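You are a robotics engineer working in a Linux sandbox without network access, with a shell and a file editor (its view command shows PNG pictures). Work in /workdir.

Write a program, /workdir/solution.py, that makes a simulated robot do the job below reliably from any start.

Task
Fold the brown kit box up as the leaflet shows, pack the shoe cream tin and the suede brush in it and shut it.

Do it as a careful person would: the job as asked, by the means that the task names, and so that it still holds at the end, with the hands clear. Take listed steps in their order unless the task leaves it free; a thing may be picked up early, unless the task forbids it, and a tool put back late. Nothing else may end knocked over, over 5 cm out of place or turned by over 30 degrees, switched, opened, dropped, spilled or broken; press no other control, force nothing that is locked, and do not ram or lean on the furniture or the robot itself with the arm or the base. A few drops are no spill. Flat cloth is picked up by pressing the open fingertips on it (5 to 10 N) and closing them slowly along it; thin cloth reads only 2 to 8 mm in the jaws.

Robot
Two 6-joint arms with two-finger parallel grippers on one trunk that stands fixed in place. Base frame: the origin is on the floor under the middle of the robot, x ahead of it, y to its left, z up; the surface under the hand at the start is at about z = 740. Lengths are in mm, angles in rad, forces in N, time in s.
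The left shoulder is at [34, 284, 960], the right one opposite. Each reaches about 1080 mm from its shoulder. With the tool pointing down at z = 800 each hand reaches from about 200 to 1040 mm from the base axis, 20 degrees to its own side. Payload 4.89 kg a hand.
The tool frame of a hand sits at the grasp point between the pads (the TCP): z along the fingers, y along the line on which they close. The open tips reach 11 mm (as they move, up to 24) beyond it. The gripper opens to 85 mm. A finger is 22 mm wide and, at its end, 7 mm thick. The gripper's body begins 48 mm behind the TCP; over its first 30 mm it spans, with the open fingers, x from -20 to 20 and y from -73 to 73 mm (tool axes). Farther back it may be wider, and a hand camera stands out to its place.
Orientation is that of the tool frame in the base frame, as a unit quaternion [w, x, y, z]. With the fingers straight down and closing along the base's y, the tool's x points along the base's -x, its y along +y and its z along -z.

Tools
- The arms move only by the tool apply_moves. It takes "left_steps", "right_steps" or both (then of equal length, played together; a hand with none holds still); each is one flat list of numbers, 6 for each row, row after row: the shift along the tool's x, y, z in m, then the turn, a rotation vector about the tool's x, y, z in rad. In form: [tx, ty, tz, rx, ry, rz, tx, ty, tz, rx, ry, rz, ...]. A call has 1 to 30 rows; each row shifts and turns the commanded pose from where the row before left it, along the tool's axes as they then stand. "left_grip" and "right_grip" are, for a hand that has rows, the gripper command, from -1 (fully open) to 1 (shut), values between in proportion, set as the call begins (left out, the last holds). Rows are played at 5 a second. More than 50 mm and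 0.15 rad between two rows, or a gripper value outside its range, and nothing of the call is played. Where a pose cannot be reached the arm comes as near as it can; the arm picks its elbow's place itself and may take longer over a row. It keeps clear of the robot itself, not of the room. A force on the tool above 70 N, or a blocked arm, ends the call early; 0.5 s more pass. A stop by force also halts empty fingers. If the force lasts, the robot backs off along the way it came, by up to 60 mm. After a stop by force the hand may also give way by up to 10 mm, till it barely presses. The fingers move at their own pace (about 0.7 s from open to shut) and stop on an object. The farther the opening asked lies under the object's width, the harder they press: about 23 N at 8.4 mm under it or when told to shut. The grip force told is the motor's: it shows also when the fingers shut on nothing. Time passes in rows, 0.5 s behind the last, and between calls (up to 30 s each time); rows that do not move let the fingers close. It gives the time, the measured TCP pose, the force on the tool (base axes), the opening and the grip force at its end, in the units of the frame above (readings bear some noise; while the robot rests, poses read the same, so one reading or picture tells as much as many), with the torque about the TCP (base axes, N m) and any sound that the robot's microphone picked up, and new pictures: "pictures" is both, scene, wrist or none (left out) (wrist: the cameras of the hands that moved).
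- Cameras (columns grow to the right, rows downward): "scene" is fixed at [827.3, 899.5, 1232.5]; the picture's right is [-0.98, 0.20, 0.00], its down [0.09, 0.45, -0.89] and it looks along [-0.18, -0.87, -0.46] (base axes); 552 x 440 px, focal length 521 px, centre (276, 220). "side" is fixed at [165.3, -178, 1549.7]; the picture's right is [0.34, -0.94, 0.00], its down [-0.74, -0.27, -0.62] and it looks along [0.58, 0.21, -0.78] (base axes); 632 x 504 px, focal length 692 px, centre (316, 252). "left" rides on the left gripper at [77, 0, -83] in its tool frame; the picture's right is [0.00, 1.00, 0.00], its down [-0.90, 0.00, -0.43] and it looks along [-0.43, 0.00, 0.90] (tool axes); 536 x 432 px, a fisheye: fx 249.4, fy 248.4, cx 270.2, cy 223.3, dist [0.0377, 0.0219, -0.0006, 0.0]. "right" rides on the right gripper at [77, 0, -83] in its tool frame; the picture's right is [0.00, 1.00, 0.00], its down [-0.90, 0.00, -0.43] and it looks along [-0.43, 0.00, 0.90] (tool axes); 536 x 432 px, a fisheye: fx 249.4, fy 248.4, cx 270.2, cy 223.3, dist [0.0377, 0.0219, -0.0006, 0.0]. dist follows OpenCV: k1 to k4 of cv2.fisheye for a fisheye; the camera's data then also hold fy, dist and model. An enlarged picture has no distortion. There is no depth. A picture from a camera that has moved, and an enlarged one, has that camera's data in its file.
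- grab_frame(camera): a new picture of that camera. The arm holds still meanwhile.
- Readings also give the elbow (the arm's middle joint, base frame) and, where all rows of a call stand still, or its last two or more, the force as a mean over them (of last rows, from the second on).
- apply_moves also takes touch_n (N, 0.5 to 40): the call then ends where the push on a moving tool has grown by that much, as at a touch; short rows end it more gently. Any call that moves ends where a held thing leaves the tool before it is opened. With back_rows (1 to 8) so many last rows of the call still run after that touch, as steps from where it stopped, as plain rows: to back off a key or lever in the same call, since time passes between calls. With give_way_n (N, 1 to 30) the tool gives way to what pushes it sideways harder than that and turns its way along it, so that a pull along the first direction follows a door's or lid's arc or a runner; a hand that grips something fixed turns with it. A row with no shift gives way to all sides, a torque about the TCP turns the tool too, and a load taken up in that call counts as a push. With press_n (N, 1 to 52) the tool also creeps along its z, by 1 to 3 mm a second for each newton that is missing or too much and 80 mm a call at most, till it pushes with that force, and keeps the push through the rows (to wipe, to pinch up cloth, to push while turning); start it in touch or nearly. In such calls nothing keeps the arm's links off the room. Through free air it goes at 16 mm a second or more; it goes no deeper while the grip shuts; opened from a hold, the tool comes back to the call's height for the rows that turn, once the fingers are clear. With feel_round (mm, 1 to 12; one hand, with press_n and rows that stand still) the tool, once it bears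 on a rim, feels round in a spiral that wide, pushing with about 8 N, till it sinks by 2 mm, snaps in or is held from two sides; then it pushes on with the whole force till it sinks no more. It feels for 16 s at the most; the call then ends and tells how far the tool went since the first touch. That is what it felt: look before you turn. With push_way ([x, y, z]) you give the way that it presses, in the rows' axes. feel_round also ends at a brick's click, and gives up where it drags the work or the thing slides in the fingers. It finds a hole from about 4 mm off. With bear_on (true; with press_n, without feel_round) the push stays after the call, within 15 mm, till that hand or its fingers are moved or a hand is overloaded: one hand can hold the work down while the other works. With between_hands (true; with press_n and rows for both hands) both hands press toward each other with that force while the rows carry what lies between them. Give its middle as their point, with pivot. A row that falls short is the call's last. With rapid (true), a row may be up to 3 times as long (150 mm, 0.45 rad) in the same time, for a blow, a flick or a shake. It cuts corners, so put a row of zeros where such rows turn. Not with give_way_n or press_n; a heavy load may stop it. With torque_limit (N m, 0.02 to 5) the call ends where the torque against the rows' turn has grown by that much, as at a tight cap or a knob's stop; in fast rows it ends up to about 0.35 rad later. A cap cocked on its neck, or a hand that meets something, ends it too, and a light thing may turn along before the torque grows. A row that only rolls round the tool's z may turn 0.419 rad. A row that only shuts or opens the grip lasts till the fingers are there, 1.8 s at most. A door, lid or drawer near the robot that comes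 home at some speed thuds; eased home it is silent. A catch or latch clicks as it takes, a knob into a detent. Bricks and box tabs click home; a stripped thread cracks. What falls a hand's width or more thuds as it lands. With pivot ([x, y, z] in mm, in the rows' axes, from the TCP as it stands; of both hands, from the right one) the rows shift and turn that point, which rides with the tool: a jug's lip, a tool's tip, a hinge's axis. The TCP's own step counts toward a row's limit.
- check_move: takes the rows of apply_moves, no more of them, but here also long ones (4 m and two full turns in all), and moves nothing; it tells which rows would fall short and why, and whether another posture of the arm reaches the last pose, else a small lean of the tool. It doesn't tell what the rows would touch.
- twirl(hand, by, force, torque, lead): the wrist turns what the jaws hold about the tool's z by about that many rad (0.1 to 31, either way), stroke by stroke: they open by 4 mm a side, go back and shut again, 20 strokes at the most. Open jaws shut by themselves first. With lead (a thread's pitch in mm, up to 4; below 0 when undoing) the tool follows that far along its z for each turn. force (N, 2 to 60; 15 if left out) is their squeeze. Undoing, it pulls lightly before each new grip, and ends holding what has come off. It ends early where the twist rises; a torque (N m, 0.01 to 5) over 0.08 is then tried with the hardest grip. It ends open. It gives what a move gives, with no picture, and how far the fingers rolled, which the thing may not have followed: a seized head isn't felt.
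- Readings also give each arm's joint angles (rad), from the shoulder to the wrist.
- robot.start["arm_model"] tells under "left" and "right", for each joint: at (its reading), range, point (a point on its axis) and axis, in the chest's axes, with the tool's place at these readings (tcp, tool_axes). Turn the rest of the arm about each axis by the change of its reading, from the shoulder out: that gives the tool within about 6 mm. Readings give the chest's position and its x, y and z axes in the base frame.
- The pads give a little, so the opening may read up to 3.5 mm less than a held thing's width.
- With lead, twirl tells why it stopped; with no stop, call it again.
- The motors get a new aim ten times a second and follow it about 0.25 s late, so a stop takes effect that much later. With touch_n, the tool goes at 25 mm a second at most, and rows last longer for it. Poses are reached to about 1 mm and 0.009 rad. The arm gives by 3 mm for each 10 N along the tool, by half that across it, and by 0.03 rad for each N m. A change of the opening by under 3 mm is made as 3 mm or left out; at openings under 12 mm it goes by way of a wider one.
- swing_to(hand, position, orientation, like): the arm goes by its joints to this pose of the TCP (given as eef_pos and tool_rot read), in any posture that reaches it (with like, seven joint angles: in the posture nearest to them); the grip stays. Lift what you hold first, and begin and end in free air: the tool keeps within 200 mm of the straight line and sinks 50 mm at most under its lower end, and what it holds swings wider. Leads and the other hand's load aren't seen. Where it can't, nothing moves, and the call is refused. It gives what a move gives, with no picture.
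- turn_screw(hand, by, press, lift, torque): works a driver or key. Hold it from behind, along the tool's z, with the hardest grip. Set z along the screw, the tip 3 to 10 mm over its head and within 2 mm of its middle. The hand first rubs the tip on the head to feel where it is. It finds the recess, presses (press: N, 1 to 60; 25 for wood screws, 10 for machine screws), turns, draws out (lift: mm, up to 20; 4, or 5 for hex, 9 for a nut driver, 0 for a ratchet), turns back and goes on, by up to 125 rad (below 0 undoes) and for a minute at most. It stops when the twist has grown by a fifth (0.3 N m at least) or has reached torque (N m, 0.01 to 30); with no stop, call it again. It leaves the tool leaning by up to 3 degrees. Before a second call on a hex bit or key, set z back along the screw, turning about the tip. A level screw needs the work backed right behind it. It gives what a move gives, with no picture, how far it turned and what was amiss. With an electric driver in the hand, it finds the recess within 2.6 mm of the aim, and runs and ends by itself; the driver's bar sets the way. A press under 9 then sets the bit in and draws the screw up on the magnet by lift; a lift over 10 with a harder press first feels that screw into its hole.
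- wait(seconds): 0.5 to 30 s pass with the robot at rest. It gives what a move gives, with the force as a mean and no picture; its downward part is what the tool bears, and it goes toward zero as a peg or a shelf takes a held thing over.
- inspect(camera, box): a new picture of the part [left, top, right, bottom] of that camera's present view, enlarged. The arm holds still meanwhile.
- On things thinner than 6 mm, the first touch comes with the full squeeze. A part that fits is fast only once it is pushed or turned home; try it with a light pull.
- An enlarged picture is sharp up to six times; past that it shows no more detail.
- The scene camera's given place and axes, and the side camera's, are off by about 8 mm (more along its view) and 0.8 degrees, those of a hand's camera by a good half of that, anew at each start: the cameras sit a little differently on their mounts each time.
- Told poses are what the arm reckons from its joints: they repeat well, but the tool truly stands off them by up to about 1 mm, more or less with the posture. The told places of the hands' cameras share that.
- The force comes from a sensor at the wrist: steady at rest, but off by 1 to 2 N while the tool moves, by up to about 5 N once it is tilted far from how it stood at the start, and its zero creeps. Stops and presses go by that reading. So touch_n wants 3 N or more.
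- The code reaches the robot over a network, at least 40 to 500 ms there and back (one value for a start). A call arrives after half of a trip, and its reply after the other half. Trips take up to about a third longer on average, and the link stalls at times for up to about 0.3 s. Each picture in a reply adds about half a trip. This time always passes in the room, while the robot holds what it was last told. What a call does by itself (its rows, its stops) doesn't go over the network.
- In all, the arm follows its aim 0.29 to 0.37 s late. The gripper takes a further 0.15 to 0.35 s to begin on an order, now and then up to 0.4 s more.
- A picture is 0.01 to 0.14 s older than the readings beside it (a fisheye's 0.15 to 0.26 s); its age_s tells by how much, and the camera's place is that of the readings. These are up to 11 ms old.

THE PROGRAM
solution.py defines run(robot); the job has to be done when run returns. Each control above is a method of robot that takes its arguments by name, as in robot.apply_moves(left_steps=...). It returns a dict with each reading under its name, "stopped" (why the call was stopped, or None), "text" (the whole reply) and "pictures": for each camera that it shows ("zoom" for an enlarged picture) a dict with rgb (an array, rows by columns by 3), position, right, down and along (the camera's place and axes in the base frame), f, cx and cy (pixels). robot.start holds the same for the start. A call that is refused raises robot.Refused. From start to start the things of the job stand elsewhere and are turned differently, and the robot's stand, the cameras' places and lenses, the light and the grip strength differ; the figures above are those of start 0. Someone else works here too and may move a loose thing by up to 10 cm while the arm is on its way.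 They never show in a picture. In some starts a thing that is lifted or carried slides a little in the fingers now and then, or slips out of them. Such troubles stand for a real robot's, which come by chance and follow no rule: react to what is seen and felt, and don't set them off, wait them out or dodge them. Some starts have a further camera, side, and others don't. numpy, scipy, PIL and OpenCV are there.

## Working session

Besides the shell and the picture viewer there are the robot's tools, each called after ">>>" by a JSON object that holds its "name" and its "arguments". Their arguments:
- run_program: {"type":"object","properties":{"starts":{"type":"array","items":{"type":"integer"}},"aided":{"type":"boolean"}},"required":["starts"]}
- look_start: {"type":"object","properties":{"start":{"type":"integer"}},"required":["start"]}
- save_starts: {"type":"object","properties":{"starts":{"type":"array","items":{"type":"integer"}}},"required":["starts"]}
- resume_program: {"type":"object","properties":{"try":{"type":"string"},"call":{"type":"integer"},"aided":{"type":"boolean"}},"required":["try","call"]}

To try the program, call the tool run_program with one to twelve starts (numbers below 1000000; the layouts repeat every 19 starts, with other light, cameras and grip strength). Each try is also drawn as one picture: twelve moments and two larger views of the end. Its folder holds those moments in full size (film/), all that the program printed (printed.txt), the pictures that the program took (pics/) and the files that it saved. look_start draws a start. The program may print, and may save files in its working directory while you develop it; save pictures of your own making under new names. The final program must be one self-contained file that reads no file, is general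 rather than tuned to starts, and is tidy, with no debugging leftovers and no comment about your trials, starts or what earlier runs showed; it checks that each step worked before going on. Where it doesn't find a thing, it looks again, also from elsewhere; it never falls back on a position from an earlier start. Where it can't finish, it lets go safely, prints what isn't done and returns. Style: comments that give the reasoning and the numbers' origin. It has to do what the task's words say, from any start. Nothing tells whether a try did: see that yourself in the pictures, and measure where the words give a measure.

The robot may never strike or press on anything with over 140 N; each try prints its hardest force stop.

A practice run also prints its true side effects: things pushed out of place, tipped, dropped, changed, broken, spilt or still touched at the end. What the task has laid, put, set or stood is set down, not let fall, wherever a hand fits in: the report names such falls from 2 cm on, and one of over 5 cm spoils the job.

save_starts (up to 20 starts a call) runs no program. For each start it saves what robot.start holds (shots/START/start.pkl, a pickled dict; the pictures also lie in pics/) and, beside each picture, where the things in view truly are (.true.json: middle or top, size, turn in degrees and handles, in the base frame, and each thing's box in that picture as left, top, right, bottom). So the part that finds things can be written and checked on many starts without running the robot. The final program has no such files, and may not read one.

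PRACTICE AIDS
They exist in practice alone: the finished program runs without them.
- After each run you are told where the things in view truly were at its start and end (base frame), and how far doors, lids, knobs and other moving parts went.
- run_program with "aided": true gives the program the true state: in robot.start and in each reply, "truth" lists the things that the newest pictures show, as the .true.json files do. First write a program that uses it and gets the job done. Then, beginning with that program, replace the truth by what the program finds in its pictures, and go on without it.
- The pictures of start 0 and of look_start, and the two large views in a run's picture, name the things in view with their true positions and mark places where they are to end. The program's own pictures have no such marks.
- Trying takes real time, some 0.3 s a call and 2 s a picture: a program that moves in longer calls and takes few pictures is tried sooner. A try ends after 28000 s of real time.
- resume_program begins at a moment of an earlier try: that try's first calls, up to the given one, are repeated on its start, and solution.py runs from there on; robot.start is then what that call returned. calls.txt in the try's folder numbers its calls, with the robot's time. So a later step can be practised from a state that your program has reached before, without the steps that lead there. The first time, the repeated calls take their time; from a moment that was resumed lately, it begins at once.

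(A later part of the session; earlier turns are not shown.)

```bash
cd /workdir && cat src/p3.py
```

```text
# --------------------------------------------------------------------------------------------------------- moving

# One way for a hand to do its part of a step: the poses that it passes (box frame), the card in its way at each,
# what the step needs to carry it out, and the thing that it is after, which is then no obstacle.
Option = namedtuple('Option', 'cost hand poses opening clouds payload wanted', defaults=[None])
Rated = namedtuple('Rated', 'room cost hand balls payload')
NO_WAY = (-99, None)
AMPLE = 22  # room beyond this is worth no lean of the hand


def rows_for(start, path, mm):
    """The rows of apply_moves along a path, none longer than so many mm or than 0.14 rad."""
    rows = []
    for goal in path:
        shift, turn = step_between(start, goal)
        count = int(max(np.linalg.norm(shift) / mm, np.linalg.norm(turn) / 0.14)) + 1
        poses = [start @ pose(Rotation.from_rotvec(turn * part).as_matrix(), shift * part)
                 for part in np.linspace(0, 1, count + 1)]
        for A, B in zip(poses, poses[1:]):
            shift, turn = step_between(A, B)
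            rows.append([*shift / 1000, *turn])
        start = goal
    return rows


def flat_list(rows):
    return [float(value) for row in rows for value in row]


def still(count):
    return [[0] * 6] * count


class Hands:
    """Moves the hands, and keeps them off each other and off all that is known of the room."""

    def __init__(self, robot):
        self.robot = robot
        self.readings = dict(robot.start)
        self.heard = ''
        self.aim = {hand: self.at(hand) for hand in HANDS}  # the commanded poses
        self.opening = {hand: self.width(hand) for hand in HANDS}  # the commanded openings
        self.zero = {hand: np.zeros(3) for hand in HANDS}
        self.load = dict.fromkeys(HANDS)  # the thing that each hand carries
        self.table, self.table_edges = 740., []  # the stated height, till it is measured
        self.box, self.angles, self.root = None, {}, 'base'
        self.leaflet = None
        self.things, self.last_seen = {}, {}

    def call(self, control, **arguments):
        reply = getattr(self.robot, control)(**arguments)
        self.readings.update(reply)
        self.heard += ' '.join(line for line in reply['text'].split('\n') if line.startswith('heard'))
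        return reply

    def at(self, hand):
        w, x, y, z = self.readings[hand + '_tool_rot']
        return pose(Rotation.from_quat([x, y, z, w]).as_matrix(), self.readings[hand + '_eef_pos'])

    def beyond(self, hand, T):
        """How far the hand stands from a pose, in the box's frame."""
        return (inv(self.box) @ self.at(hand) - T)[:3, 3]

    def force(self, hand):
        """The force on the hand since it last settled, in the box's axes."""
        return self.box[:3, :3].T @ (np.array(self.readings[hand + '_ft_force']) - self.zero[hand])

    def width(self, hand):
        return self.readings[hand + '_gripper_width']

    def settle(self, hand):
        """In free air: takes the measured pose as the commanded one, and the force as zero."""
        self.aim[hand] = self.at(hand)
        self.zero[hand] = np.array(self.readings[hand + '_ft_force'])

    def move(self, hand, path, mm=45, rest=1, opening=None, **options):
        """Moves through poses of the base frame at so many mm a row, then rests for some rows.

        Returns the reason for a stop at a touch, or for one where card sprang out of the jaws. Other stops fail.
        """
        path = path if isinstance(path, list) else [path]
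        rows = rows_for(self.aim[hand], path, mm) + still(rest)
        if opening is not None:
            self.opening[hand] = opening
            options[hand + '_grip'] = float(1 - opening / 42.5)
        for first in range(0, len(rows), 30):
            why = self.call('apply_moves', **{hand + '_steps': flat_list(rows[first:first + 30])}, **options)['stopped']
            if why:
                self.aim[hand] = self.at(hand)
            emptied = 'held thing' in (why or '')
            if self.load[hand] and (emptied or self.width(hand) < 12):
                name, self.load[hand] = self.load[hand], None
                self.last_seen[name] = self.at(hand)[:3, 3]
                raise Failed(f'the {name} has slipped out of the jaws')
            if why and not emptied and 'touch_n' not in options:
                raise Failed(f'the {hand} hand was {why}')
            if why:
                return why
        self.aim[hand] = self.at(hand) if 'press_n' in options else path[-1]
        return None

    def go(self, hand, path, **options):
        """Like move, in the box's frame."""
        return self.move(hand, [self.box @ T for T in (path if isinstance(path, list) else [path])], **options)

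    def nudge(self, goals):
        """Shifts both hands at once by a few mm, to poses in the box's frame."""
        steps = {}
        for hand, T in goals.items():
            shift = step_between(self.aim[hand], self.box @ T)[0] / 1000
            steps[hand + '_steps'] = flat_list([[*shift / 3, 0, 0, 0]] * 3 + still(3))
            self.aim[hand] = self.box @ T
        why = self.call('apply_moves', **steps)['stopped']
        if why:
            raise Failed(f'a hand was {why}')

    def grip(self, hand, opening):
        self.move(hand, self.aim[hand], rest=4, opening=opening)

    def release(self, hand, opening):
        """Opens while easing upward: fingers that are pressed on the table jam as they open."""
        self.aim[hand] = self.at(hand)
        self.move(hand, shifted(self.aim[hand], UP * 3), rest=3, opening=opening)

    def rise(self, mm):
        count = int(mm / 40) + 1
        rows = {hand: [[*self.at(hand)[2, :3] * mm / count / 1000, 0, 0, 0]] * count + still(2) for hand in HANDS}
        self.call('apply_moves', **{hand + '_steps': flat_list(rows[hand]) for hand in HANDS})
        for hand in HANDS:
            self.settle(hand)

    def rise_to(self, height):
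        self.rise(max(1, *(self.table + height - self.at(hand)[2, 3] for hand in HANDS)))

    def cloud(self, angles=(), without=(), root=None):
        """The card as an obstacle, in the box's frame."""
        frames = panel_frames({**self.angles, **dict(angles)}, root or self.root)
        return cKDTree(np.vstack([apply(frames[name], FACE[name]) for name in PANELS if name not in without]))

    def off_leaflet(self, points):
        """The distance from the wedge that the leaflet and its stand fill: 440 wide, 193 deep and 265 high."""
        x, y, z = np.moveaxis(apply(inv(self.leaflet), points), -1, 0)
        out = np.stack([abs(x) - 220, z * sin(27) - y * cos(27), z - 265, y - 193], -1)
        return np.where(out.max(-1) > 0, np.linalg.norm(np.maximum(out, 0), axis=-1), out.max(-1))

    def off_things(self, points, wanted=None):
        """The distance from the brush and the tin, each taken as a bar with round ends."""
        least = np.full(points.shape[:-1], 999.)
        for name, T in self.things.items():
            if name != wanted:
                length, width, height = THINGS[name]
                straight = 0 if is_round(name) else (length - width) / 2 + 3
                x, y, z = np.moveaxis(apply(inv(T), points), -1, 0)
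                beside = np.maximum(np.hypot(np.maximum(abs(x) - straight, 0), y) - width / 2, 0)
                least = np.minimum(least, np.hypot(beside, np.maximum(z - height, 0)))
        return least

    def on_table(self, points):
        """How far inside the table's edges points lie."""
        return np.min([out - points @ heading(yaw) for yaw, out in self.table_edges], 0)

    def room(self, hand, T, opening, cloud, at_work=False, wanted=None):
        """The arm's balls, and its margins to the joints' limits, the leaflet, the things, the card and the table.

        At work the fingertips touch card and table, and the rest of the hand may come 12 mm nearer than on the way.
        """
        balls = ARM[hand].balls(T, opening)
        if self.load[hand]:
            length, width, _ = THINGS[self.load[hand]]
            ends = apply(T, [(side * (length - width) / 2, 0, 10) for side in (-1, 1)])
            balls = np.vstack([balls, np.column_stack([ends, [width / 2 + 3] * 2])])
        free, nearer = (balls[FINGERTIP_BALLS:], 12) if at_work else (balls, 0)
        leaflet = card = 99
        if self.leaflet is not None:
            leaflet = (self.off_leaflet(balls[:, :3]) - balls[:, 3]).min()
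        if cloud is not None:
            card = (cloud.query(apply(inv(self.box), free[:, :3]))[0] - free[:, 3]).min()
        things = (self.off_things(balls[:, :3], wanted) - balls[:, 3]).min()
        table = (free[:, 2] - free[:, 3]).min() - self.table
        return balls, [ARM[hand].spare(T), leaflet, things + nearer, card + nearer, table + nearer]

    def rate(self, options):
        """The options that are in reach, the best first."""
        rated = []
        for cost, hand, poses, opening, clouds, payload, wanted in options:
            poses = [self.box @ T for T in poses]
            if any(ARM[hand].spare(T) < -4 for T in poses):
                continue
            rolls = [ARM[hand].solve(T).roll for T in poses]
            if (abs(np.diff(rolls)) > 180).any():  # the last joint would have to pass its stop
                continue
            stages = zip(range(max(len(poses), len(clouds))), itertools.cycle(poses), itertools.cycle(clouds))
            balls, margins = zip(*(self.room(hand, T, opening, cloud, True, wanted) for _, T, cloud in stages))
            rated.append(Rated(min(AMPLE, np.min(margins)), cost + 0.01 * abs(rolls[0]), hand, balls, payload))
        return sorted(rated, key=lambda option: option.cost - option.room)

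    def choose(self, workers, holders=None):
        """The room and the payloads of the best pair of options. A hand that works alone has the other at home."""
        workers, alone = self.rate(workers), holders is None
        if not workers:
            return NO_WAY
        if alone:
            holders = [Option(0, hand, [inv(self.box) @ self.home(hand)], 85, [None], None) for hand in HANDS]
        holders, score, best = self.rate(holders), -np.inf, NO_WAY
        for a in workers:
            for b in holders:
                cost = a.cost + b.cost
                if b.room - cost <= score:
                    break
                if a.hand != b.hand and a.room - cost > score:
                    room = min(a.room, b.room, *(gap(p, q) for p in a.balls for q in b.balls))
                    if room - cost > score:
                        score, best = room - cost, (room, a.payload if alone else (a.payload, b.payload))
        return best

    def best(self, ways):
        """Ways come in the order of preference; the first with 15 mm of room is good enough."""
        found = NO_WAY
        for way in ways:
            found = best_of([found, self.choose(*way)])
            if found[0] > 15:
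                break
        return found

    def plan(self, ways):
        room, payload = self.best(ways)
        if room < 0:
            raise Failed('there is no room for the hands')
        return payload

    def home(self, hand):
        """Out of the other hand's way, above the leaflet, and with the camera looking at the table."""
        return pose(upright(-X), [400, 400 * ARM[hand].side, self.table + 330])

    def detours(self, hand, start, goal):
        """Poses to pass on the way: first plainly up, across and down, then by way of home, then at random."""
        def raised(T, height, back):
            inward = unit((ARM[hand].shoulder - T[:3, 3]) * [1, 1, 0])
            return shifted(T, UP * max(0, self.table + height - T[2, 3]) + back * inward)

        for height, first, last in itertools.product((110, 170, 240, 320), (0, 40), (0, 40)):
            yield [raised(start, height, first), raised(goal, height, last)]
        for height, back in itertools.product((130, 220, 320), (0, 40)):
            yield [raised(start, height, back), self.home(hand), raised(goal, height, back)]
        random = np.random.default_rng(0)
        for _ in range(60):
            yield [shifted(T, random.normal(0, 45, 3) + 130 * (UP * random.random() - T[:3, 2] * random.random()))
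                   for T in (start, goal)]

    def route(self, hand, goal, opening, other_pose):
        """A free path to the goal while the other hand stands at the given pose, or None."""
        start, cloud = self.at(hand), None if self.box is None else self.cloud()
        other = ARM[OTHER[hand]].balls(other_pose, self.opening[OTHER[hand]])

        def margins(T):
            balls, room = self.room(hand, T, opening, cloud)
            return np.array(room + [gap(balls, other)])

        def is_free(T):
            # The ends may be tighter than the rest of the way, which has to widen by a tenth of its distance.
            near_ends = [room - 3 + 0.1 * distance(T, end) for room, end in ends]
            return (margins(T) >= np.min([[2, 25, 15, 15, 15, 25], *near_ends], 0)).all()

        ends = [(margins(T), T) for T in (start, goal)]
        if ends[1][0][-1] < 0:
            return None
        for via in self.detours(hand, start, goal):
            path = [T for A, B in zip([start] + via, via + [goal]) for T in ARM[hand].blend(A, B)]
            if all(map(is_free, path)):
                return path
        return None

    def follow(self, hand, path, opening=None):
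        self.settle(hand)
        self.move(hand, path, rest=2, opening=opening)
        self.settle(hand)
        if distance(self.at(hand), path[-1]) > 10:
            raise Failed(f'the {hand} hand fell short')

    def travel(self, goals, openings=()):
        """Takes the hands to their goals, in an order that leaves each a free way; one may wait at home meanwhile.

        A hand that has no goal goes home.
        """
        idle = {hand: self.home(hand) for hand in HANDS
                if hand not in goals and distance(self.at(hand), self.home(hand)) > 20}
        goals, openings = {hand: ARM[hand].within_reach(T, 5) for hand, T in {**idle, **goals}.items()}, dict(openings)
        widest = {hand: max(self.opening[hand], openings.get(hand, 0)) for hand in HANDS}
        for parked in (None, *(hand for hand in HANDS if [hand] != list(goals))):
            if parked:
                path = self.route(parked, self.home(parked), widest[parked], self.at(OTHER[parked]))
                if path is None:
                    continue
                self.follow(parked, path)
            for order in itertools.permutations(goals):
                paths, stands = {}, {hand: self.at(hand) for hand in HANDS}
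                for hand in order:
                    paths[hand] = self.route(hand, goals[hand], widest[hand], stands[OTHER[hand]])
                    stands[hand] = goals[hand]
                    if paths[hand] is None:
                        break
                else:
                    for hand in order:
                        self.follow(hand, paths[hand], openings.get(hand))
                    return
        raise Failed('there is no free way for the hands')

    def presses(self, points, clouds, leans=(0, 15, 27, 38), height=CARD):
        """Options for shut fingers to press on points of the box, where the table bears these."""
        for hand, point, lean in itertools.product(HANDS, points, leans):
            if self.on_table(apply(self.box, [*point, 0])) < 15:
                continue
            for toward, camera in itertools.product(range(0, 360, 45) if lean else [0], range(0, 360, 45)):
                R = upright(heading(camera), heading(toward), lean)
                stand = finger(R, [*point, height], lowest(R))
                yield Option(lean * 0.2, hand, [stand], 0, clouds, (hand, stand))
```

```bash
cd /workdir && cat dev/fine.py dev/dbg2.py; cat tmp/stub_last.py; ls runs | tail -20
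```

```text
from dbg2 import *
def changes(s):
    A=s.tangles()
    if not all(n in A for n in ('front wall','wall top','inner wall')): return '?'
    F=panel_frames(A); t=apply(F['inner wall'],[50,-191,1.35])
    return ' '.join(f'{SHORT[n]}={A.get(n,-1):.1f}' for n in ('front wall','wall top','inner wall','left side','right side'))+f' tab({t[1]:.1f},{t[2]:.1f}) W{min(s.width(h) for h in HANDS[1:]):.1f}'
Dbg.changes=changes
class From130(Folder):
    def __init__(s,robot):
        super().__init__(robot); s.__dict__.update(pickle.load(open('/workdir/tmp/st130.pkl','rb'))[7]); s.opening={h:0 for h in HANDS}
import sys,pickle,time,inspect,builtins,traceback,os
sys.path.insert(0,'/workdir/src')
import sol
from sol import *
SHORT={'left side':'LS','right side':'RS','left front ear':'LFE','right front ear':'RFE','left back ear':'LBE','right back ear':'RBE','front wall':'FW','wall top':'WT','inner wall':'IW','back wall':'BW','lid':'LID','lid flap':'FLAP','left lid wing':'LW','right lid wing':'RW'}
def fmt(v): return '('+','.join(f'{x:.1f}' for x in v)+')'
_log=open('log.txt','w')
def log(*a): builtins.print(*a,file=_log,flush=True)
class Dbg:
    n=0; truth=None; shown=None; fresh=set(); retries=0
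    def call(s,name,**k):
        s.n+=1; r=super().call(name,**k)
        if r.get('truth'): s.truth={**(s.truth or {}),**{t['name']:t for t in r['truth']}}; s.fresh={t['name'] for t in r['truth']}
        ex=[l for l in r['text'].split('\n') if not l.startswith(('left_','right_','chest','time_s','stopped in','stops so far')) and 'joints allow' not in l]
        if name=='apply_moves' and (r['stopped'] or ex): log(f'  ![{s.n}]',(r['stopped'] or '')[:100],' | '.join(ex)[:110])
        return r
    def tangles(s): return {n[14:]:t['now'] for n,t in (s.truth or {}).items() if 'now' in t and n in s.fresh}
    def terr(s):
        if not s.truth or s.box is None: return ''
        A={**s.angles,**s.tangles()}; F=panel_frames(A,s.root); P=[];Q=[]
        for n,(par,h,o,_) in PANELS.items():
            if n in('left side','right side','front wall','back wall','lid','lid flap') and 'brown kit box '+n in s.fresh: P.append(apply(F[n],[*h,1.35])[:2]); Q.append(s.truth['brown kit box '+n]['pivot'][:2])
        if len(P)<2: return ''
        P=np.array(P,float); Q=np.array(Q,float); p=P-P.mean(0); q=Q-Q.mean(0)
        R=rot(UP,np.degrees(np.arctan2((p[:,0]*q[:,1]-p[:,1]*q[:,0]).sum(),(p*q).sum())))
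        D=inv(s.box)@pose(R,[*(Q.mean(0)-R[:2,:2]@P.mean(0)),740]); return 'd'+fmt([*D[:2,3],yaw_of(D)])
    def changes(s):
        A=s.tangles(); s.shown=s.shown or {}; out=[f'{SHORT[n]}={a:.0f}' for n,a in sorted(A.items()) if abs(a-s.shown.get(n,0))>1.5]
        s.shown.update({n:a for n,a in A.items() if abs(a-s.shown.get(n,0))>1.5}); return ' '.join(out)
    def here(s,h): return inv(s.box)@s.at(h)
    def move(s,h,path,*a,**k):
        try: return super().move(h,path,*a,**k)
        finally:
            f=[x for x in inspect.stack(0)[1:5] if x.function not in('go','grip')][0]
            if s.box is not None and f.function!='follow': log(f' [{s.n}] {f.function}:{f.lineno}',h[0].upper()+fmt(apply(s.here(h),[0,0,24])),'F'+fmt(s.force(h)),f'w{s.width(h):.0f}' if s.width(h)>1 else '',s.changes(),s.terr())
    def nudge(s,goals):
        super().nudge(goals); log(f' [{s.n}] both',*[h[0].upper()+fmt(apply(s.here(h),[0,0,24]))+' F'+fmt(s.force(h)) for h in goals],s.changes(),s.terr())
    def plan(s,ways):
        m,p=s.best(ways); log(f' plan {m:.0f}',[(x[0][0],round(np.degrees(np.arccos(min(1,-x[1][2,2])))) if isinstance(x[1],np.ndarray) else '') for x in ([] if p is None else [p] if isinstance(p[0],str) else p)])
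        if m<0: raise Failed('there is no room for the hands')
        return p
    def carry(s,goal):
        D=inv(s.box)@goal; log('  room carry',fmt([*D[:2,3],yaw_of(D)])); super().carry(goal)
    def match(s,*a):
        r=super().match(*a); s.scores=getattr(s,'scores',[])+[round(float(r[0]),2)]; return r
    def look(s,*names,**k):
        before=(s.box,dict(s.angles),s.root); s.scores=[]
        try: return super().look(*names,**k)
        finally:
            A=s.tangles(); D=inv(before[0])@s.box
            log(f' [{s.n}] LOOK',s.root[0],s.scores,fmt([*D[:2,3],yaw_of(D)]),s.terr(),' '.join(f'{SHORT[n]}={a:.0f}/{A.get(n,-99):.0f}' for n,a in s.angles.items() if n in names or abs(a-A.get(n,a))>6))
    def state(s): return {**{k:v for k,v in s.__dict__.items() if k not in('robot','readings','truth','n','retries','shown')},'t':s.readings['time_s']}
def drive(robot,cls=Folder,resume=None,until=None,most=6):
    s=type('J',(Dbg,cls),{})(robot); states={}; first=0
    def say(*a):
        log(' RETRY',*a); s.retries+=1
        if s.retries>most: raise SystemError('too many retries')
    sol.print=say
    if resume is None and robot.start['time_s']>5:
        import glob
        c=[(sum(np.linalg.norm(st['aim'][h][:3,3]-s.at(h)[:3,3]) for h in HANDS)+abs(st['t']-robot.start['time_s']),f.split('/')[-2],i) for f in sorted(glob.glob('/workdir/runs/*/states2.pkl')) for i,st in pickle.load(open(f,'rb')).items()]
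        log('resume',min(c)); resume=min(c)[1:]
    if resume: first=resume[1]; s.__dict__.update(pickle.load(open(f'/workdir/runs/{resume[0]}/states2.pkl','rb'))[first]); s.aim={h:s.at(h) for h in HANDS}
    jobs=[(steps[i:],zone,i==0) for steps,zone in s.stretches() for i in range(len(steps))]
    for i,job in enumerate(jobs):
        label=job[0][0].label
        if i<first: continue
        states[i]=pickle.loads(pickle.dumps(s.state())); pickle.dump(states,open('states2.pkl','wb'))
        if until is not None and i>(until(first) if callable(until) else until): break
        log(f'== {i} {label} @{s.n} t={s.readings["time_s"]:.0f} cpu={time.process_time():.0f}')
        try: ok=s.attempt(*job)
        except Exception: ok=False; log(traceback.format_exc())
        if not ok: log('NOT OK',label); builtins.print('not ok',i,label); break
        if i==0: log('  table',round(s.table,1),s.terr(),np.round(s.table_edges).tolist(),list(s.things))
    log('END',s.n,f't={s.readings["time_s"]:.0f}',' '.join(f'{SHORT[n]}={a:.0f}' for n,a in sorted(s.tangles().items())))
import sys; sys.path.insert(0,'/workdir/dev')
from fine import *
class T(From130):
    def close_wall(s,hand,astride,stations):
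        y=super().close_wall(hand,astride,stations); log('exit',y)
        A=inv(s.box)@s.aim[hand]
        for dy in (-2,-4,-6): s.go(hand,shifted(A,Y*dy),mm=3,rest=4)
        for dy in (-3,0,3): s.go(hand,shifted(A,Y*dy),mm=3,rest=4)
        return y
def run(robot): drive(robot,T,resume=('../tmp/empty',7),until=7,most=0)
064_start120
064_start121
064_start122
064_start123
065_start124
065_start125
065_start126
065_start127
065_start128
065_start129
065_start130
065_start131
065_start132
065_start133
065_start134
065_start135
066_start111
066_start130
067_start130
068_start130
```

```bash
cd /workdir; cut -c1-200 runs/068_start130/log.txt | head -70
```

```text
== 7 front wall up and rolled over @0 t=361 cpu=1
 plan 13 [('r', ''), ('l', 26)]
 [5] LOOK b [0.94] (0.2,-0.3,-0.1) d(-0.5,-0.7,0.4) 
 [6] front:1440 L(96.7,12.0,8.5) F(0.2,0.2,0.0) w45 FW=0.0 WT=-0.0 IW=-0.0 LS=79.7 RS=79.2 tab(-191.0,1.4) W0.0 d(-0.5,-0.7,0.4)
 [7] front:1441 L(96.6,12.1,8.5) F(-0.1,0.2,-0.2) w3 FW=0.0 WT=-0.0 IW=-0.0 LS=79.6 RS=91.3 tab(-191.0,1.4) W0.0 d(0.2,-0.3,-0.1)
 [8] bear:1182 L(96.4,12.2,5.6) F(3.3,-2.2,31.4) w3 FW=0.0 WT=-0.0 IW=-0.0 LS=79.6 RS=92.0 tab(-191.0,1.4) W0.0 d(0.2,-0.3,-0.1)
 [11] LOOK b [0.9] (0.7,0.4,-0.3) d(-0.5,-0.7,0.2) 
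 [12] feel_beside:1213 R(15.5,-206.8,6.6) F(0.1,0.0,-0.5)  FW=0.0 WT=-0.0 IW=-0.0 LS=79.6 RS=92.0 tab(-191.0,1.4) W0.0 d(-0.6,-0.5,0.3)
  ![13] stopped in row 6 (right hand): the force on the tool changed by as much as was asked; the commanded  
 [13] feel_beside:1215 R(15.9,-206.4,-0.2) F(-0.0,0.1,0.4)  FW=0.0 WT=-0.0 IW=-0.0 LS=79.6 RS=92.0 tab(-191.0,1.4) W0.0 d(-0.7,-0.3,0.3)
 [14] pry:1235 R(16.3,-200.4,-0.4) F(0.7,-1.0,1.7)  FW=0.0 WT=-0.0 IW=-0.0 LS=79.6 RS=92.0 tab(-191.0,1.4) W0.0 d(-0.7,-0.3,0.3)
 [15] pry:1241 R(16.3,-199.0,-0.5) F(0.4,-4.8,1.0)  FW=0.0 WT=-0.0 IW=-0.0 LS=79.6 RS=92.0 tab(-191.0,1.4) W0.0 d(-0.7,-0.3,0.3)
 [16] pry:1241 R(16.0,-198.7,-0.5) F(-0.2,-11.3,4.6)  FW=-0.0 WT=-0.0 IW=-0.0 LS=79.6 RS=92.0 tab(-191.0,1.4) W0.0 d(-0.8,0.1,0.2)
 [17] pry:1242 R(15.0,-188.8,37.4) F(-2.3,-9.6,1.8)  FW=8.7 WT=13.2 IW=12.4 LS=79.6 RS=92.0 tab(-180.9,40.7) W0.0 d(-0.9,1.0,-0.0)
 [18] pry:1245 R(15.7,-205.0,11.0) F(-0.2,0.7,-0.1)  FW=0.3 WT=0.9 IW=1.0 LS=79.5 RS=91.9 tab(-191.0,3.7) W0.0 d(-0.9,1.0,-0.0)
 [19] pry:1235 R(15.7,-197.6,-0.4) F(0.3,-3.8,2.5)  FW=0.3 WT=0.9 IW=1.0 LS=79.5 RS=91.9 tab(-191.0,3.7) W0.0 d(-1.0,1.2,-0.0)
 [20] pry:1241 R(15.6,-197.5,-0.3) F(-1.0,-6.8,1.6)  FW=0.3 WT=0.9 IW=1.0 LS=79.5 RS=91.9 tab(-191.0,3.7) W0.0 d(-1.0,1.3,0.0)
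 [21] pry:1241 R(15.6,-197.5,-0.3) F(-1.2,-7.0,1.7)  FW=0.3 WT=0.9 IW=1.0 LS=79.5 RS=91.9 tab(-191.0,3.7) W0.0 d(-1.0,1.3,0.0)
 [22] pry:1241 R(15.5,-197.3,-0.3) F(-0.5,-11.5,4.6)  FW=0.3 WT=0.9 IW=1.0 LS=79.5 RS=91.9 tab(-191.0,3.7) W0.0 d(-1.1,1.5,-0.0)
 [23] pry:1242 R(16.3,-146.9,86.9) F(-1.2,-2.7,0.2)  FW=48.2 WT=10.5 IW=9.6 LS=79.5 RS=91.9 tab(-138.2,93.0) W0.0 d(-1.1,1.8,-0.1)
 [24] pry:1245 R(16.1,-203.7,30.1) F(-0.4,0.3,0.5)  FW=21.1 WT=1.2 IW=1.2 LS=79.5 RS=91.9 tab(-182.8,42.8) W0.0 d(-1.1,1.8,-0.1)
 [25] roll_wall:1389 R(-9.3,-206.2,7.9) F(0.4,-0.0,0.2)  FW=21.1 WT=1.2 IW=1.2 LS=79.5 RS=91.9 tab(-182.8,42.8) W0.0 d(-1.1,1.8,-0.1)
 [26] roll_wall:1391 R(-9.8,-107.9,75.0) F(-0.2,-1.3,0.5)  FW=75.3 WT=6.4 IW=5.5 LS=79.5 RS=91.9 tab(-98.1,108.8) W0.0 d(-1.3,1.7,-0.1)
 [27] roll_wall:1395 R(-8.9,-94.8,75.2) F(0.3,-2.3,1.1)  FW=84.9 WT=5.3 IW=4.2 LS=79.5 RS=91.9 tab(-82.2,110.3) W0.0 d(-1.3,1.7,-0.1)
 [28] roll_wall:1395 R(-8.7,-88.6,74.9) F(-0.4,-1.9,1.3)  FW=89.7 WT=5.2 IW=4.1 LS=79.5 RS=91.9 tab(-73.3,110.0) W0.0 d(-1.3,1.7,-0.1)
 [29] roll_wall:1395 R(-9.0,-84.2,74.0) F(-1.1,-5.6,3.9)  FW=90.6 WT=10.8 IW=7.2 LS=79.5 RS=91.9 tab(-63.4,107.8) W0.0 d(-1.3,1.7,-0.1)
 [30] roll_wall:1395 R(-9.0,-78.6,72.2) F(-0.6,-6.0,7.3)  FW=90.6 WT=22.8 IW=10.7 LS=79.5 RS=91.9 tab(-49.6,101.2) W0.0 d(-1.1,1.8,-0.1)
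 [31] roll_wall:1395 R(-8.9,-73.8,68.5) F(-0.3,-3.3,8.8)  FW=90.6 WT=38.0 IW=10.7 LS=79.5 RS=91.9 tab(-37.9,91.2) W0.0 d(-1.1,1.8,-0.1)
 [32] roll_wall:1395 R(-8.8,-72.2,65.5) F(-0.8,-1.1,12.8)  FW=90.5 WT=45.3 IW=12.7 LS=79.9 RS=91.9 tab(-32.4,84.0) W0.0 d(-1.1,1.8,-0.1)
 [33] roll_wall:1395 R(-8.9,-70.6,58.2) F(-0.4,1.5,9.4)  FW=88.6 WT=67.0 IW=15.7 LS=84.5 RS=91.9 tab(-25.8,62.9) W0.0 d(-1.3,1.7,-0.1)
 [34] roll_wall:1395 R(-9.0,-70.7,57.7) F(-0.2,1.1,9.0)  FW=88.2 WT=69.2 IW=15.1 LS=84.9 RS=91.9 tab(-26.0,61.6) W0.0 d(-1.3,1.7,-0.1)
 [35] front:1458 R(-8.8,-47.5,55.8) F(-0.4,-2.0,3.2)  FW=88.7 WT=75.4 IW=15.2 LS=86.4 RS=91.9 tab(-24.8,54.8) W0.0 d(-1.3,1.7,-0.1)
 [36] front:1459 R(-8.9,-47.2,52.2) F(-0.7,0.6,3.7) w50 FW=87.2 WT=79.5 IW=13.2 LS=87.0 RS=91.9 tab(-26.1,53.9) W50.4 d(-1.3,1.7,-0.1)
 [37] front:1460 R(16.2,-64.8,51.4) F(-0.0,-0.8,2.2) w50 FW=86.5 WT=81.4 IW=12.2 LS=87.3 RS=91.9 tab(-26.7,53.5) W50.4 d(-1.3,1.7,-0.1)
 [38] close_wall:1409 R(16.0,-64.7,41.2) F(-0.8,0.0,5.6) w51 FW=86.7 WT=81.6 IW=26.5 LS=88.5 RS=91.6 tab(-28.2,40.4) W51.1 d(-1.3,1.7,-0.1)
 [39] close_wall:1409 R(15.9,-63.3,35.3) F(0.3,-0.6,3.6) w44 FW=87.1 WT=92.9 IW=24.5 LS=89.3 RS=91.5 tab(-30.6,30.8) W44.3 d(-1.3,1.7,-0.1)
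 [40] close_wall:1409 R(16.0,-64.1,29.0) F(0.4,1.5,5.0) w39 FW=88.0 WT=97.4 IW=30.5 LS=90.1 RS=91.5 tab(-35.0,21.4) W38.9 d(-1.3,1.7,-0.1)
 [41] close_wall:1409 R(15.8,-67.8,22.1) F(-0.3,1.8,5.3) w32 FW=88.5 WT=97.6 IW=47.0 LS=90.1 RS=91.5 tab(-45.4,10.3) W31.7 d(-1.3,1.7,-0.1)
 [42] close_wall:1409 R(15.6,-68.8,12.1) F(-0.1,2.5,3.5) w28 FW=88.8 WT=97.6 IW=58.6 LS=90.1 RS=91.5 tab(-54.4,4.7) W28.4 d(-1.3,1.7,-0.1)
 [43] close_wall:1414 R(16.0,-74.6,12.1) F(1.7,12.1,2.4) w18 FW=88.8 WT=79.1 IW=89.0 LS=89.6 RS=91.5 tab(-64.6,3.4) W18.0 d(-1.4,-0.9,0.6)
 [44] close_wall:1414 R(16.1,-78.8,12.8) F(1.8,6.5,3.1) w10 FW=89.9 WT=70.1 IW=109.9 LS=88.5 RS=91.7 tab(-75.5,2.9) W9.7 d(-1.4,-1.1,0.7)
exit -78.95864509688965
 [45] close_wall:7 R(16.1,-79.0,12.8) F(0.4,11.4,2.3) w10 FW=89.9 WT=70.1 IW=110.0 LS=88.5 RS=91.7 tab(-75.6,2.9) W9.7 d(-1.4,-1.1,0.7)
 [46] close_wall:7 R(16.5,-79.8,12.6) F(3.9,16.7,0.3) w10 FW=89.9 WT=70.2 IW=109.9 LS=88.5 RS=91.7 tab(-75.6,2.9) W9.7 d(-1.8,-2.2,0.7)
 [47] close_wall:7 R(16.7,-81.2,12.8) F(3.2,18.4,0.0) w10 FW=89.9 WT=70.2 IW=109.9 LS=88.4 RS=91.7 tab(-75.6,2.9) W9.7 d(-2.1,-3.5,1.4)
 [48] close_wall:8 R(16.8,-81.3,12.8) F(1.2,8.4,2.0) w10 FW=89.9 WT=70.5 IW=109.6 LS=88.4 RS=91.7 tab(-75.6,2.9) W9.7 d(-2.0,-4.1,1.3)
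 [49] close_wall:8 R(16.7,-81.1,12.7) F(0.6,-1.2,3.4) w10 FW=89.9 WT=70.8 IW=109.3 LS=88.4 RS=91.7 tab(-75.6,2.8) W9.7 d(-2.1,-3.5,1.4)
 [50] close_wall:8 R(16.2,-80.0,12.5) F(0.0,-6.5,5.0) w10 FW=89.9 WT=70.9 IW=109.2 LS=88.4 RS=91.7 tab(-75.6,2.8) W9.7 d(-2.1,-2.5,0.8)
 [51] seat_tabs:1424 R(15.7,-79.1,14.3) F(0.2,-0.0,-0.2) w24 FW=89.8 WT=70.2 IW=108.5 LS=88.3 RS=91.7 tab(-74.3,2.9) W24.5 d(-1.9,-2.4,0.7)
 [52] seat_tabs:1425 R(16.0,-79.8,70.4) F(0.1,-0.3,-0.4) w24 FW=89.8 WT=70.4 IW=108.4 LS=88.3 RS=91.7 tab(-74.4,2.9) W24.5 d(-1.8,-2.2,0.7)
 [53] seat_tabs:1426 R(16.5,-77.1,64.5) F(-0.0,0.3,0.3)  FW=89.8 WT=70.4 IW=108.3 LS=88.3 RS=91.7 tab(-74.3,2.9) W0.0 d(-1.8,-2.2,0.7)
 [54] seat_tabs:1429 R(14.6,-77.0,55.5) F(0.2,-1.5,2.6)  FW=89.8 WT=69.5 IW=109.0 LS=88.3 RS=91.7 tab(-74.2,3.0) W0.0 d(-1.8,-2.2,0.7)
 [55] seat_tabs:1429 R(14.6,-76.9,55.2) F(-0.3,-1.9,11.9)  FW=89.8 WT=69.5 IW=109.0 LS=88.3 RS=91.7 tab(-74.2,3.0) W0.0 d(-1.8,-2.2,0.7)
 [56] seat_tabs:1429 R(14.6,-76.8,55.1) F(-1.3,-4.1,20.0)  FW=89.8 WT=69.6 IW=108.9 LS=88.3 RS=91.7 tab(-74.2,3.0) W0.0 d(-1.9,-1.8,0.9)
 [57] seat_tabs:1429 R(14.6,-76.6,55.0) F(-2.3,-6.1,26.1)  FW=89.9 WT=69.6 IW=108.9 LS=88.3 RS=91.7 tab(-74.2,3.0) W0.0 d(-1.9,-1.8,0.9)
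 [58] seat_tabs:1432 R(14.8,-77.1,75.6) F(-0.1,-0.4,-0.6)  FW=89.8 WT=69.5 IW=108.9 LS=88.3 RS=91.7 tab(-74.1,3.0) W0.0 d(-2.1,-1.4,0.7)
 [59] release:784 L(93.9,11.2,1.5) F(2.3,-5.0,20.2) w33 FW=89.8 WT=69.5 IW=108.8 LS=88.3 RS=91.6 tab(-74.0,3.0) W0.0 d(-3.5,-0.9,0.7)
 [63] LOOK b [0.95, 0.95, 0.89] (-3.2,-0.5,0.6) d(-0.8,-0.1,0.5) FW=90/90 WT=88/70 IW=90/108
 RETRY front wall up and rolled over: not yet
Traceback (most recent call last):
  File "/workdir/dev/dbg2.py", line 71, in drive
    try: ok=s.attempt(*job)
            ~~~~~~~~~^^^^^^
  File "/workdir/src/sol.py", line 1826, in attempt
    print(f'{steps[0].label}: not yet')
    ~~~~~^^^^^^^^^^^^^^^^^^^^^^^^^^^^^^
  File "/workdir/dev/dbg2.py", line 57, in say
    if s.retries>most: raise SystemError('too many retries')
                       ^^^^^^^^^^^^^^^^^^^^^^^^^^^^^^^^^^^^^
SystemError: too many retries
```

```bash
cd /workdir && sed -n '/== 7/,/== 8/p' runs/066_start130/log.txt | cut -c1-170 | head -60; sed -n 1,140p src/p1.py
```

```text
== 7 front wall up and rolled over @145 t=366 cpu=86
 plan 14 [('r', ''), ('l', 2)]
 [150] LOOK b [0.96] (-0.0,-0.8,-0.0) d(-0.0,0.6,0.3) 
 [151] front:1440 L(-96.3,29.6,3.9) F(0.0,-0.1,0.0) w46  d(-0.0,0.6,0.3)
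 [152] front:1441 L(-96.3,29.6,3.8) F(0.0,-0.1,0.2) w3 LS=92 d(-0.1,0.3,0.2)
 [153] bear:1182 L(-96.3,29.5,1.3) F(1.1,-0.2,33.5) w3  d(-0.1,0.3,0.2)
 [156] LOOK b [0.92] (-0.2,0.3,-0.1) d(0.2,0.0,0.3) 
 [157] feel_beside:1213 R(-16.0,-207.0,6.7) F(-0.0,-0.4,-0.1)   d(0.0,0.1,0.4)
  ![158] stopped in row 7 (right hand): the force on the tool changed by as much as was asked; the commanded  
 [158] feel_beside:1215 R(-15.7,-207.5,-0.3) F(-0.3,0.3,-0.3)   d(-0.1,-0.0,0.3)
 [159] pry:1235 R(-16.1,-199.3,0.1) F(-0.3,0.2,-0.3)   d(-0.1,-0.0,0.3)
 [160] pry:1241 R(-16.3,-198.4,-0.3) F(-0.5,-7.7,3.3)   d(0.0,0.1,0.4)
 [161] pry:1241 R(-16.1,-198.3,-0.2) F(0.0,-9.3,2.3)   d(-0.2,0.4,0.5)
 [162] pry:1241 R(-16.0,-197.9,-0.1) F(0.3,-13.1,5.1)   d(-0.2,0.7,0.5)
 [163] pry:1242 R(-15.5,-187.8,38.0) F(1.8,-9.5,1.7)  FW=8 IW=13 WT=14 d(-0.3,1.8,0.7)
 [164] pry:1245 R(-15.9,-203.6,12.3) F(-0.1,0.7,-0.2)  FW=0 IW=1 WT=1 d(-0.3,1.8,0.7)
 [165] pry:1235 R(-16.3,-197.4,-0.0) F(0.7,-3.8,1.1)   d(-0.3,1.8,0.7)
 [166] pry:1241 R(-16.3,-197.4,-0.0) F(-0.9,-7.0,1.8)   d(-0.3,1.8,0.7)
 [167] pry:1241 R(-16.2,-197.3,0.1) F(-0.5,-10.4,2.4)   d(-0.3,1.8,0.7)
 [168] pry:1242 R(-16.6,-147.1,87.1) F(-0.2,-3.1,0.7)  FW=46 IW=10 WT=13 d(-0.6,2.3,0.8)
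 [169] pry:1245 R(-16.4,-203.1,31.0) F(-0.4,0.8,-0.1)  FW=21 IW=1 WT=3 d(-0.6,2.3,0.8)
 [170] roll_wall:1389 R(10.0,-205.8,9.0) F(-0.3,0.2,-0.1)   d(-0.5,2.2,0.8)
 [171] roll_wall:1391 R(10.3,-106.8,75.6) F(0.1,-1.6,0.4)  FW=75 IW=6 LFE=89 WT=8 d(-0.5,2.2,0.8)
 [172] roll_wall:1395 R(10.2,-93.5,75.6) F(-0.4,-2.3,0.8)  FW=85 d(-0.5,2.0,0.9)
 [173] roll_wall:1395 R(10.3,-87.5,75.0) F(-1.0,-1.9,0.3)  FW=90 IW=4 RFE=90 d(-0.5,2.0,0.9)
 [174] roll_wall:1395 R(10.1,-82.9,74.2) F(-0.8,-5.7,4.4)  IW=7 LFE=101 RFE=93 WT=13 d(-0.5,2.0,0.9)
 [175] roll_wall:1395 R(10.2,-77.8,72.6) F(-1.0,-6.0,6.0)  FW=91 IW=10 LFE=110 RFE=95 WT=22 d(-0.6,2.3,0.8)
 [176] roll_wall:1395 R(10.2,-72.5,68.5) F(-1.0,-3.2,7.6)  RFE=97 WT=39 d(-0.6,2.3,0.8)
 [177] roll_wall:1395 R(10.1,-71.0,66.4) F(0.2,-1.2,11.8)  IW=13 WT=44 d(-0.7,2.2,0.9)
 [178] roll_wall:1395 R(10.0,-69.3,59.2) F(-0.7,1.9,9.4)  FW=89 IW=17 LFE=90 RS=84 WT=64 d(-0.7,2.2,0.9)
 [179] roll_wall:1395 R(10.0,-69.4,58.8) F(-0.7,1.8,8.8)  WT=66 d(-0.7,2.2,0.9)
 [180] front:1458 R(10.5,-46.2,56.6) F(0.4,-1.7,2.7)  FW=91 IW=13 LFE=93 RS=87 WT=75 d(-0.7,2.2,0.9)
 [181] front:1459 R(10.8,-45.6,52.6) F(0.3,0.6,2.6) w50 FW=88 LFE=90 RFE=95 WT=78 d(-0.5,2.0,0.9)
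 [182] front:1460 R(35.8,-63.5,52.0) F(-1.4,0.5,1.4) w51 FW=81 RFE=92 WT=86 d(-0.5,2.0,0.9)
 [183] close_wall:1409 R(35.7,-63.1,42.8) F(0.2,0.2,6.3) w51 IW=19 RS=90 WT=90 d(-0.7,1.7,1.0)
  ![184] stopped in row 5 (right hand): the held thing left the tool; the commanded pose is now the measured  
 [184] close_wall:1409 R(35.3,-62.1,35.5) F(0.1,0.5,2.1) w44 FW=90 WT=96 d(-0.7,1.7,1.0)
 [185] close_wall:1409 R(35.1,-62.6,35.2) F(0.2,0.4,2.8) w45 RFE=90 d(-0.7,1.7,1.0)
 [186] close_wall:1409 R(35.4,-64.3,28.9) F(0.1,1.2,5.6) w38 IW=32 WT=98 d(-0.6,1.6,0.9)
 [187] close_wall:1409 R(35.5,-67.1,21.5) F(-0.5,2.4,4.8) w32 IW=47 d(-0.6,1.6,0.9)
 [188] close_wall:1409 R(34.8,-69.2,12.0) F(0.4,2.5,3.2) w28 IW=60 d(-0.5,1.5,0.8)
 [189] close_wall:1414 R(33.8,-75.0,12.1) F(-3.2,9.7,2.2) w18 IW=88 WT=80 d(-0.7,-1.5,-0.1)
 [190] close_wall:1414 R(33.9,-79.9,12.2) F(-2.2,4.1,2.1) w9 IW=109 WT=71 d(-0.6,-1.9,-0.4)
 [191] seat_tabs:1424 R(35.7,-79.9,14.0) F(0.2,0.6,-0.2) w24 IW=100 RS=89 WT=79 d(-0.5,-1.7,-0.3)
 [192] seat_tabs:1425 R(34.8,-80.4,70.4) F(0.2,0.4,-0.8) w24  d(-0.5,-1.7,-0.3)
 [193] seat_tabs:1426 R(35.2,-78.2,64.2) F(0.0,0.2,0.2)   d(-0.5,-1.7,-0.3)
  ![194]  heard: click, click
 [194] seat_tabs:1429 R(34.9,-77.9,54.9) F(0.2,-0.1,1.3)  IW=99 WT=80 d(-0.5,-1.7,-0.3)
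 [195] seat_tabs:1429 R(34.9,-77.7,54.6) F(0.7,-0.4,10.4)   d(-0.5,-1.7,-0.3)
 [196] seat_tabs:1429 R(35.0,-76.8,53.9) F(-0.1,-0.5,17.7)  IW=94 WT=86 d(-0.5,-1.7,-0.3)
 [197] seat_tabs:1429 R(35.0,-76.7,53.4) F(0.0,-2.6,23.4)  IW=90 WT=90 d(-0.5,-1.7,-0.3)
 [198] seat_tabs:1432 R(34.3,-77.9,75.5) F(-0.3,-0.0,-0.9)   d(-0.6,-1.6,-0.2)
 [199] release:784 L(-99.2,27.8,-2.8) F(-1.5,0.0,22.0) w35  d(0.1,-1.8,0.0)
 [203] LOOK b [0.99, 0.99, 0.94] (0.3,-2.5,-0.3) d(-0.1,0.5,0.3) FW=90/89
END 203 t=483 BW=0 FW=89 IW=89 LBE=87 LFE=90 LW=0 LS=91 LID=-0 RBE=85 RFE=90 RS=89 WT=90
"""Folds the brown kit box as its leaflet shows, packs the shoe cream tin and the suede brush, and shuts it.

The leaflet's order is: sides up, the four ears in, front wall up, inner wall rolled over till its tabs click, back
wall up, lid wings and tuck flap in, lid shut. At each crease one hand (the holder) keeps the card on the table while
the other (the worker) bends it with its shut fingers. Each step is planned for the place where the box is seen to
lie, is checked by pictures, force or sound, and is done again if it has not worked.

The methods rest on these measured properties of the card:
- A crease is a spring up to about 16 degrees (0.26 N m) and yields beyond. Let go, it keeps about 0.6 of its largest
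  angle less 14 degrees, so a panel has to be bent well past the place where it is to stay.
- Friction is about 0.5 between finger and card, and about 0.4 between card and table.

Lengths are in mm, angles in degrees and forces in N. A pose is a 4 x 4 matrix. The box's frame has its origin on the
table under the middle of the base, -y toward the front wall and +y toward the lid.
"""
import itertools
from collections import namedtuple

import cv2
import numpy as np
from scipy.ndimage import map_coordinates
from scipy.spatial import cKDTree
from scipy.spatial.transform import Rotation

X, Y, UP = np.eye(3)
HANDS = ('left', 'right')
OTHER = {'left': 'right', 'right': 'left'}


class Failed(Exception):
    """A step cannot go on as it was planned."""


# ---------------------------------------------------------------------------------------------------------- poses

def sin(angle):
    return np.sin(np.radians(angle))


def cos(angle):
    return np.cos(np.radians(angle))


def heading(angle):
    return np.array([cos(angle), sin(angle), 0.])


def unit(vector):
    return np.asarray(vector, float) / np.linalg.norm(vector)


def rot(axis, angle):
    return Rotation.from_rotvec(unit(axis) * np.radians(angle)).as_matrix()


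def pose(R=np.eye(3), position=(0, 0, 0)):
    T = np.eye(4)
    T[:3, :3], T[:3, 3] = R, position
    return T


def flat_pose(x, y, z, yaw):
    return pose(rot(UP, yaw), [x, y, z])


def yaw_of(T):
    return np.degrees(np.arctan2(T[1, 0], T[0, 0]))


def inv(T):
    return pose(T[:3, :3].T, -T[:3, :3].T @ T[:3, 3])


def apply(T, points):
    return np.asarray(points, float) @ T[:3, :3].T + T[:3, 3]


def shifted(T, shift):
    return pose(T[:3, :3], T[:3, 3] + shift)


def distance(A, B):
    return np.linalg.norm((A - B)[:3, 3])


def axes(z, x):
    """The rotation with this z axis whose x axis lies nearest to the given one."""
    z = unit(z)
    x = unit(x - np.dot(x, z) * z)
    return np.column_stack([x, np.cross(z, x), z])


def upright(camera, toward=X, lean=0):
    """Fingers down, the hand's camera on the given side, and the wrist leaning toward another."""
    return axes(-(UP * cos(lean) + toward * sin(lean)), camera)


def step_between(A, B):
    """The shift and the rotation vector that lead from A to B, in the axes of A."""
    D = inv(A) @ B
    return D[:3, 3], Rotation.from_matrix(D[:3, :3]).as_rotvec()


# ----------------------------------------------------------------------------------------- the box and the things
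# Sizes are measured on the flat blank; they are the same wherever it lies.

CARD = 2.7          # thickness; the hinges run at half of it
WALL_TOP = 53.7     # height of the folded front wall and of the shut lid
FRONT_REACH = 105.8  # from the base's front hinge to the free edge of the flat inner wall
SIDES = {'left': -1, 'right': 1}
THINGS = {'shoe cream tin': (54, 54, 21), 'suede brush': (85, 30, 24)}  # length, width, height

Panel = namedtuple('Panel', 'parent hinge out outline')  # "out" points from the hinge to the free edge


def mirrored(half):
    return half + [(-x, y) for x, y in reversed(half)]


def blank_panels():
    """The panels of the flat blank, each after the one that it hangs on."""
    inner_wall = [(93, -139.3), (90.5, -187.5), (72, -187.5), (67, -191), (39, -191), (33, -187.5)]
    side = [(96.5, -78.2), (147.7, -78.2), (147.7, 78.2), (96.5, 78.2)]
    wing = [(92, 140), (102, 142), (110, 147), (118, 155), (125, 167), (135, 191), (135, 264), (92, 279)]
    ear = [(99, 78.2), (145.3, 78.2), (145.3, 118), (136, 137), (99, 137)]
    panels = {
        'base': Panel(None, (0, 0), X, mirrored([(96.5, -81.7), (96.5, 81.7)])),
        'front wall': Panel('base', (0, -81.7), -Y, mirrored([(95, -81.7), (95, -132.7)])),
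        'wall top': Panel('front wall', (0, -132.7), -Y, mirrored([(93, -132.7), (93, -139.3)])),
        'inner wall': Panel('wall top', (0, -139.3), -Y, mirrored(inner_wall)),
        'back wall': Panel('base', (0, 81.7), Y, mirrored([(96, 81.7), (96, 132.7)])),
        'lid': Panel('back wall', (0, 132.7), Y, mirrored([(92, 132.7), (92, 285.8)])),
        'lid flap': Panel('lid', (0, 285.8), Y, mirrored([(87, 285.8), (87, 288), (74.5, 329)])),
    }
    for name, sx in SIDES.items():
        panels[f'{name} side'] = Panel('base', (96.5 * sx, 0), sx * X, [(x * sx, y) for x, y in side])
        panels[f'{name} lid wing'] = Panel('lid', (92 * sx, 215), sx * X, [(x * sx, y) for x, y in wing])
        for end, sy in (('front', -1), ('back', 1)):
            outline = [(x * sx, y * sy) for x, y in ear]
            panels[f'{name} {end} ear'] = Panel(f'{name} side', (122 * sx, 78.2 * sy), sy * Y, outline)
```

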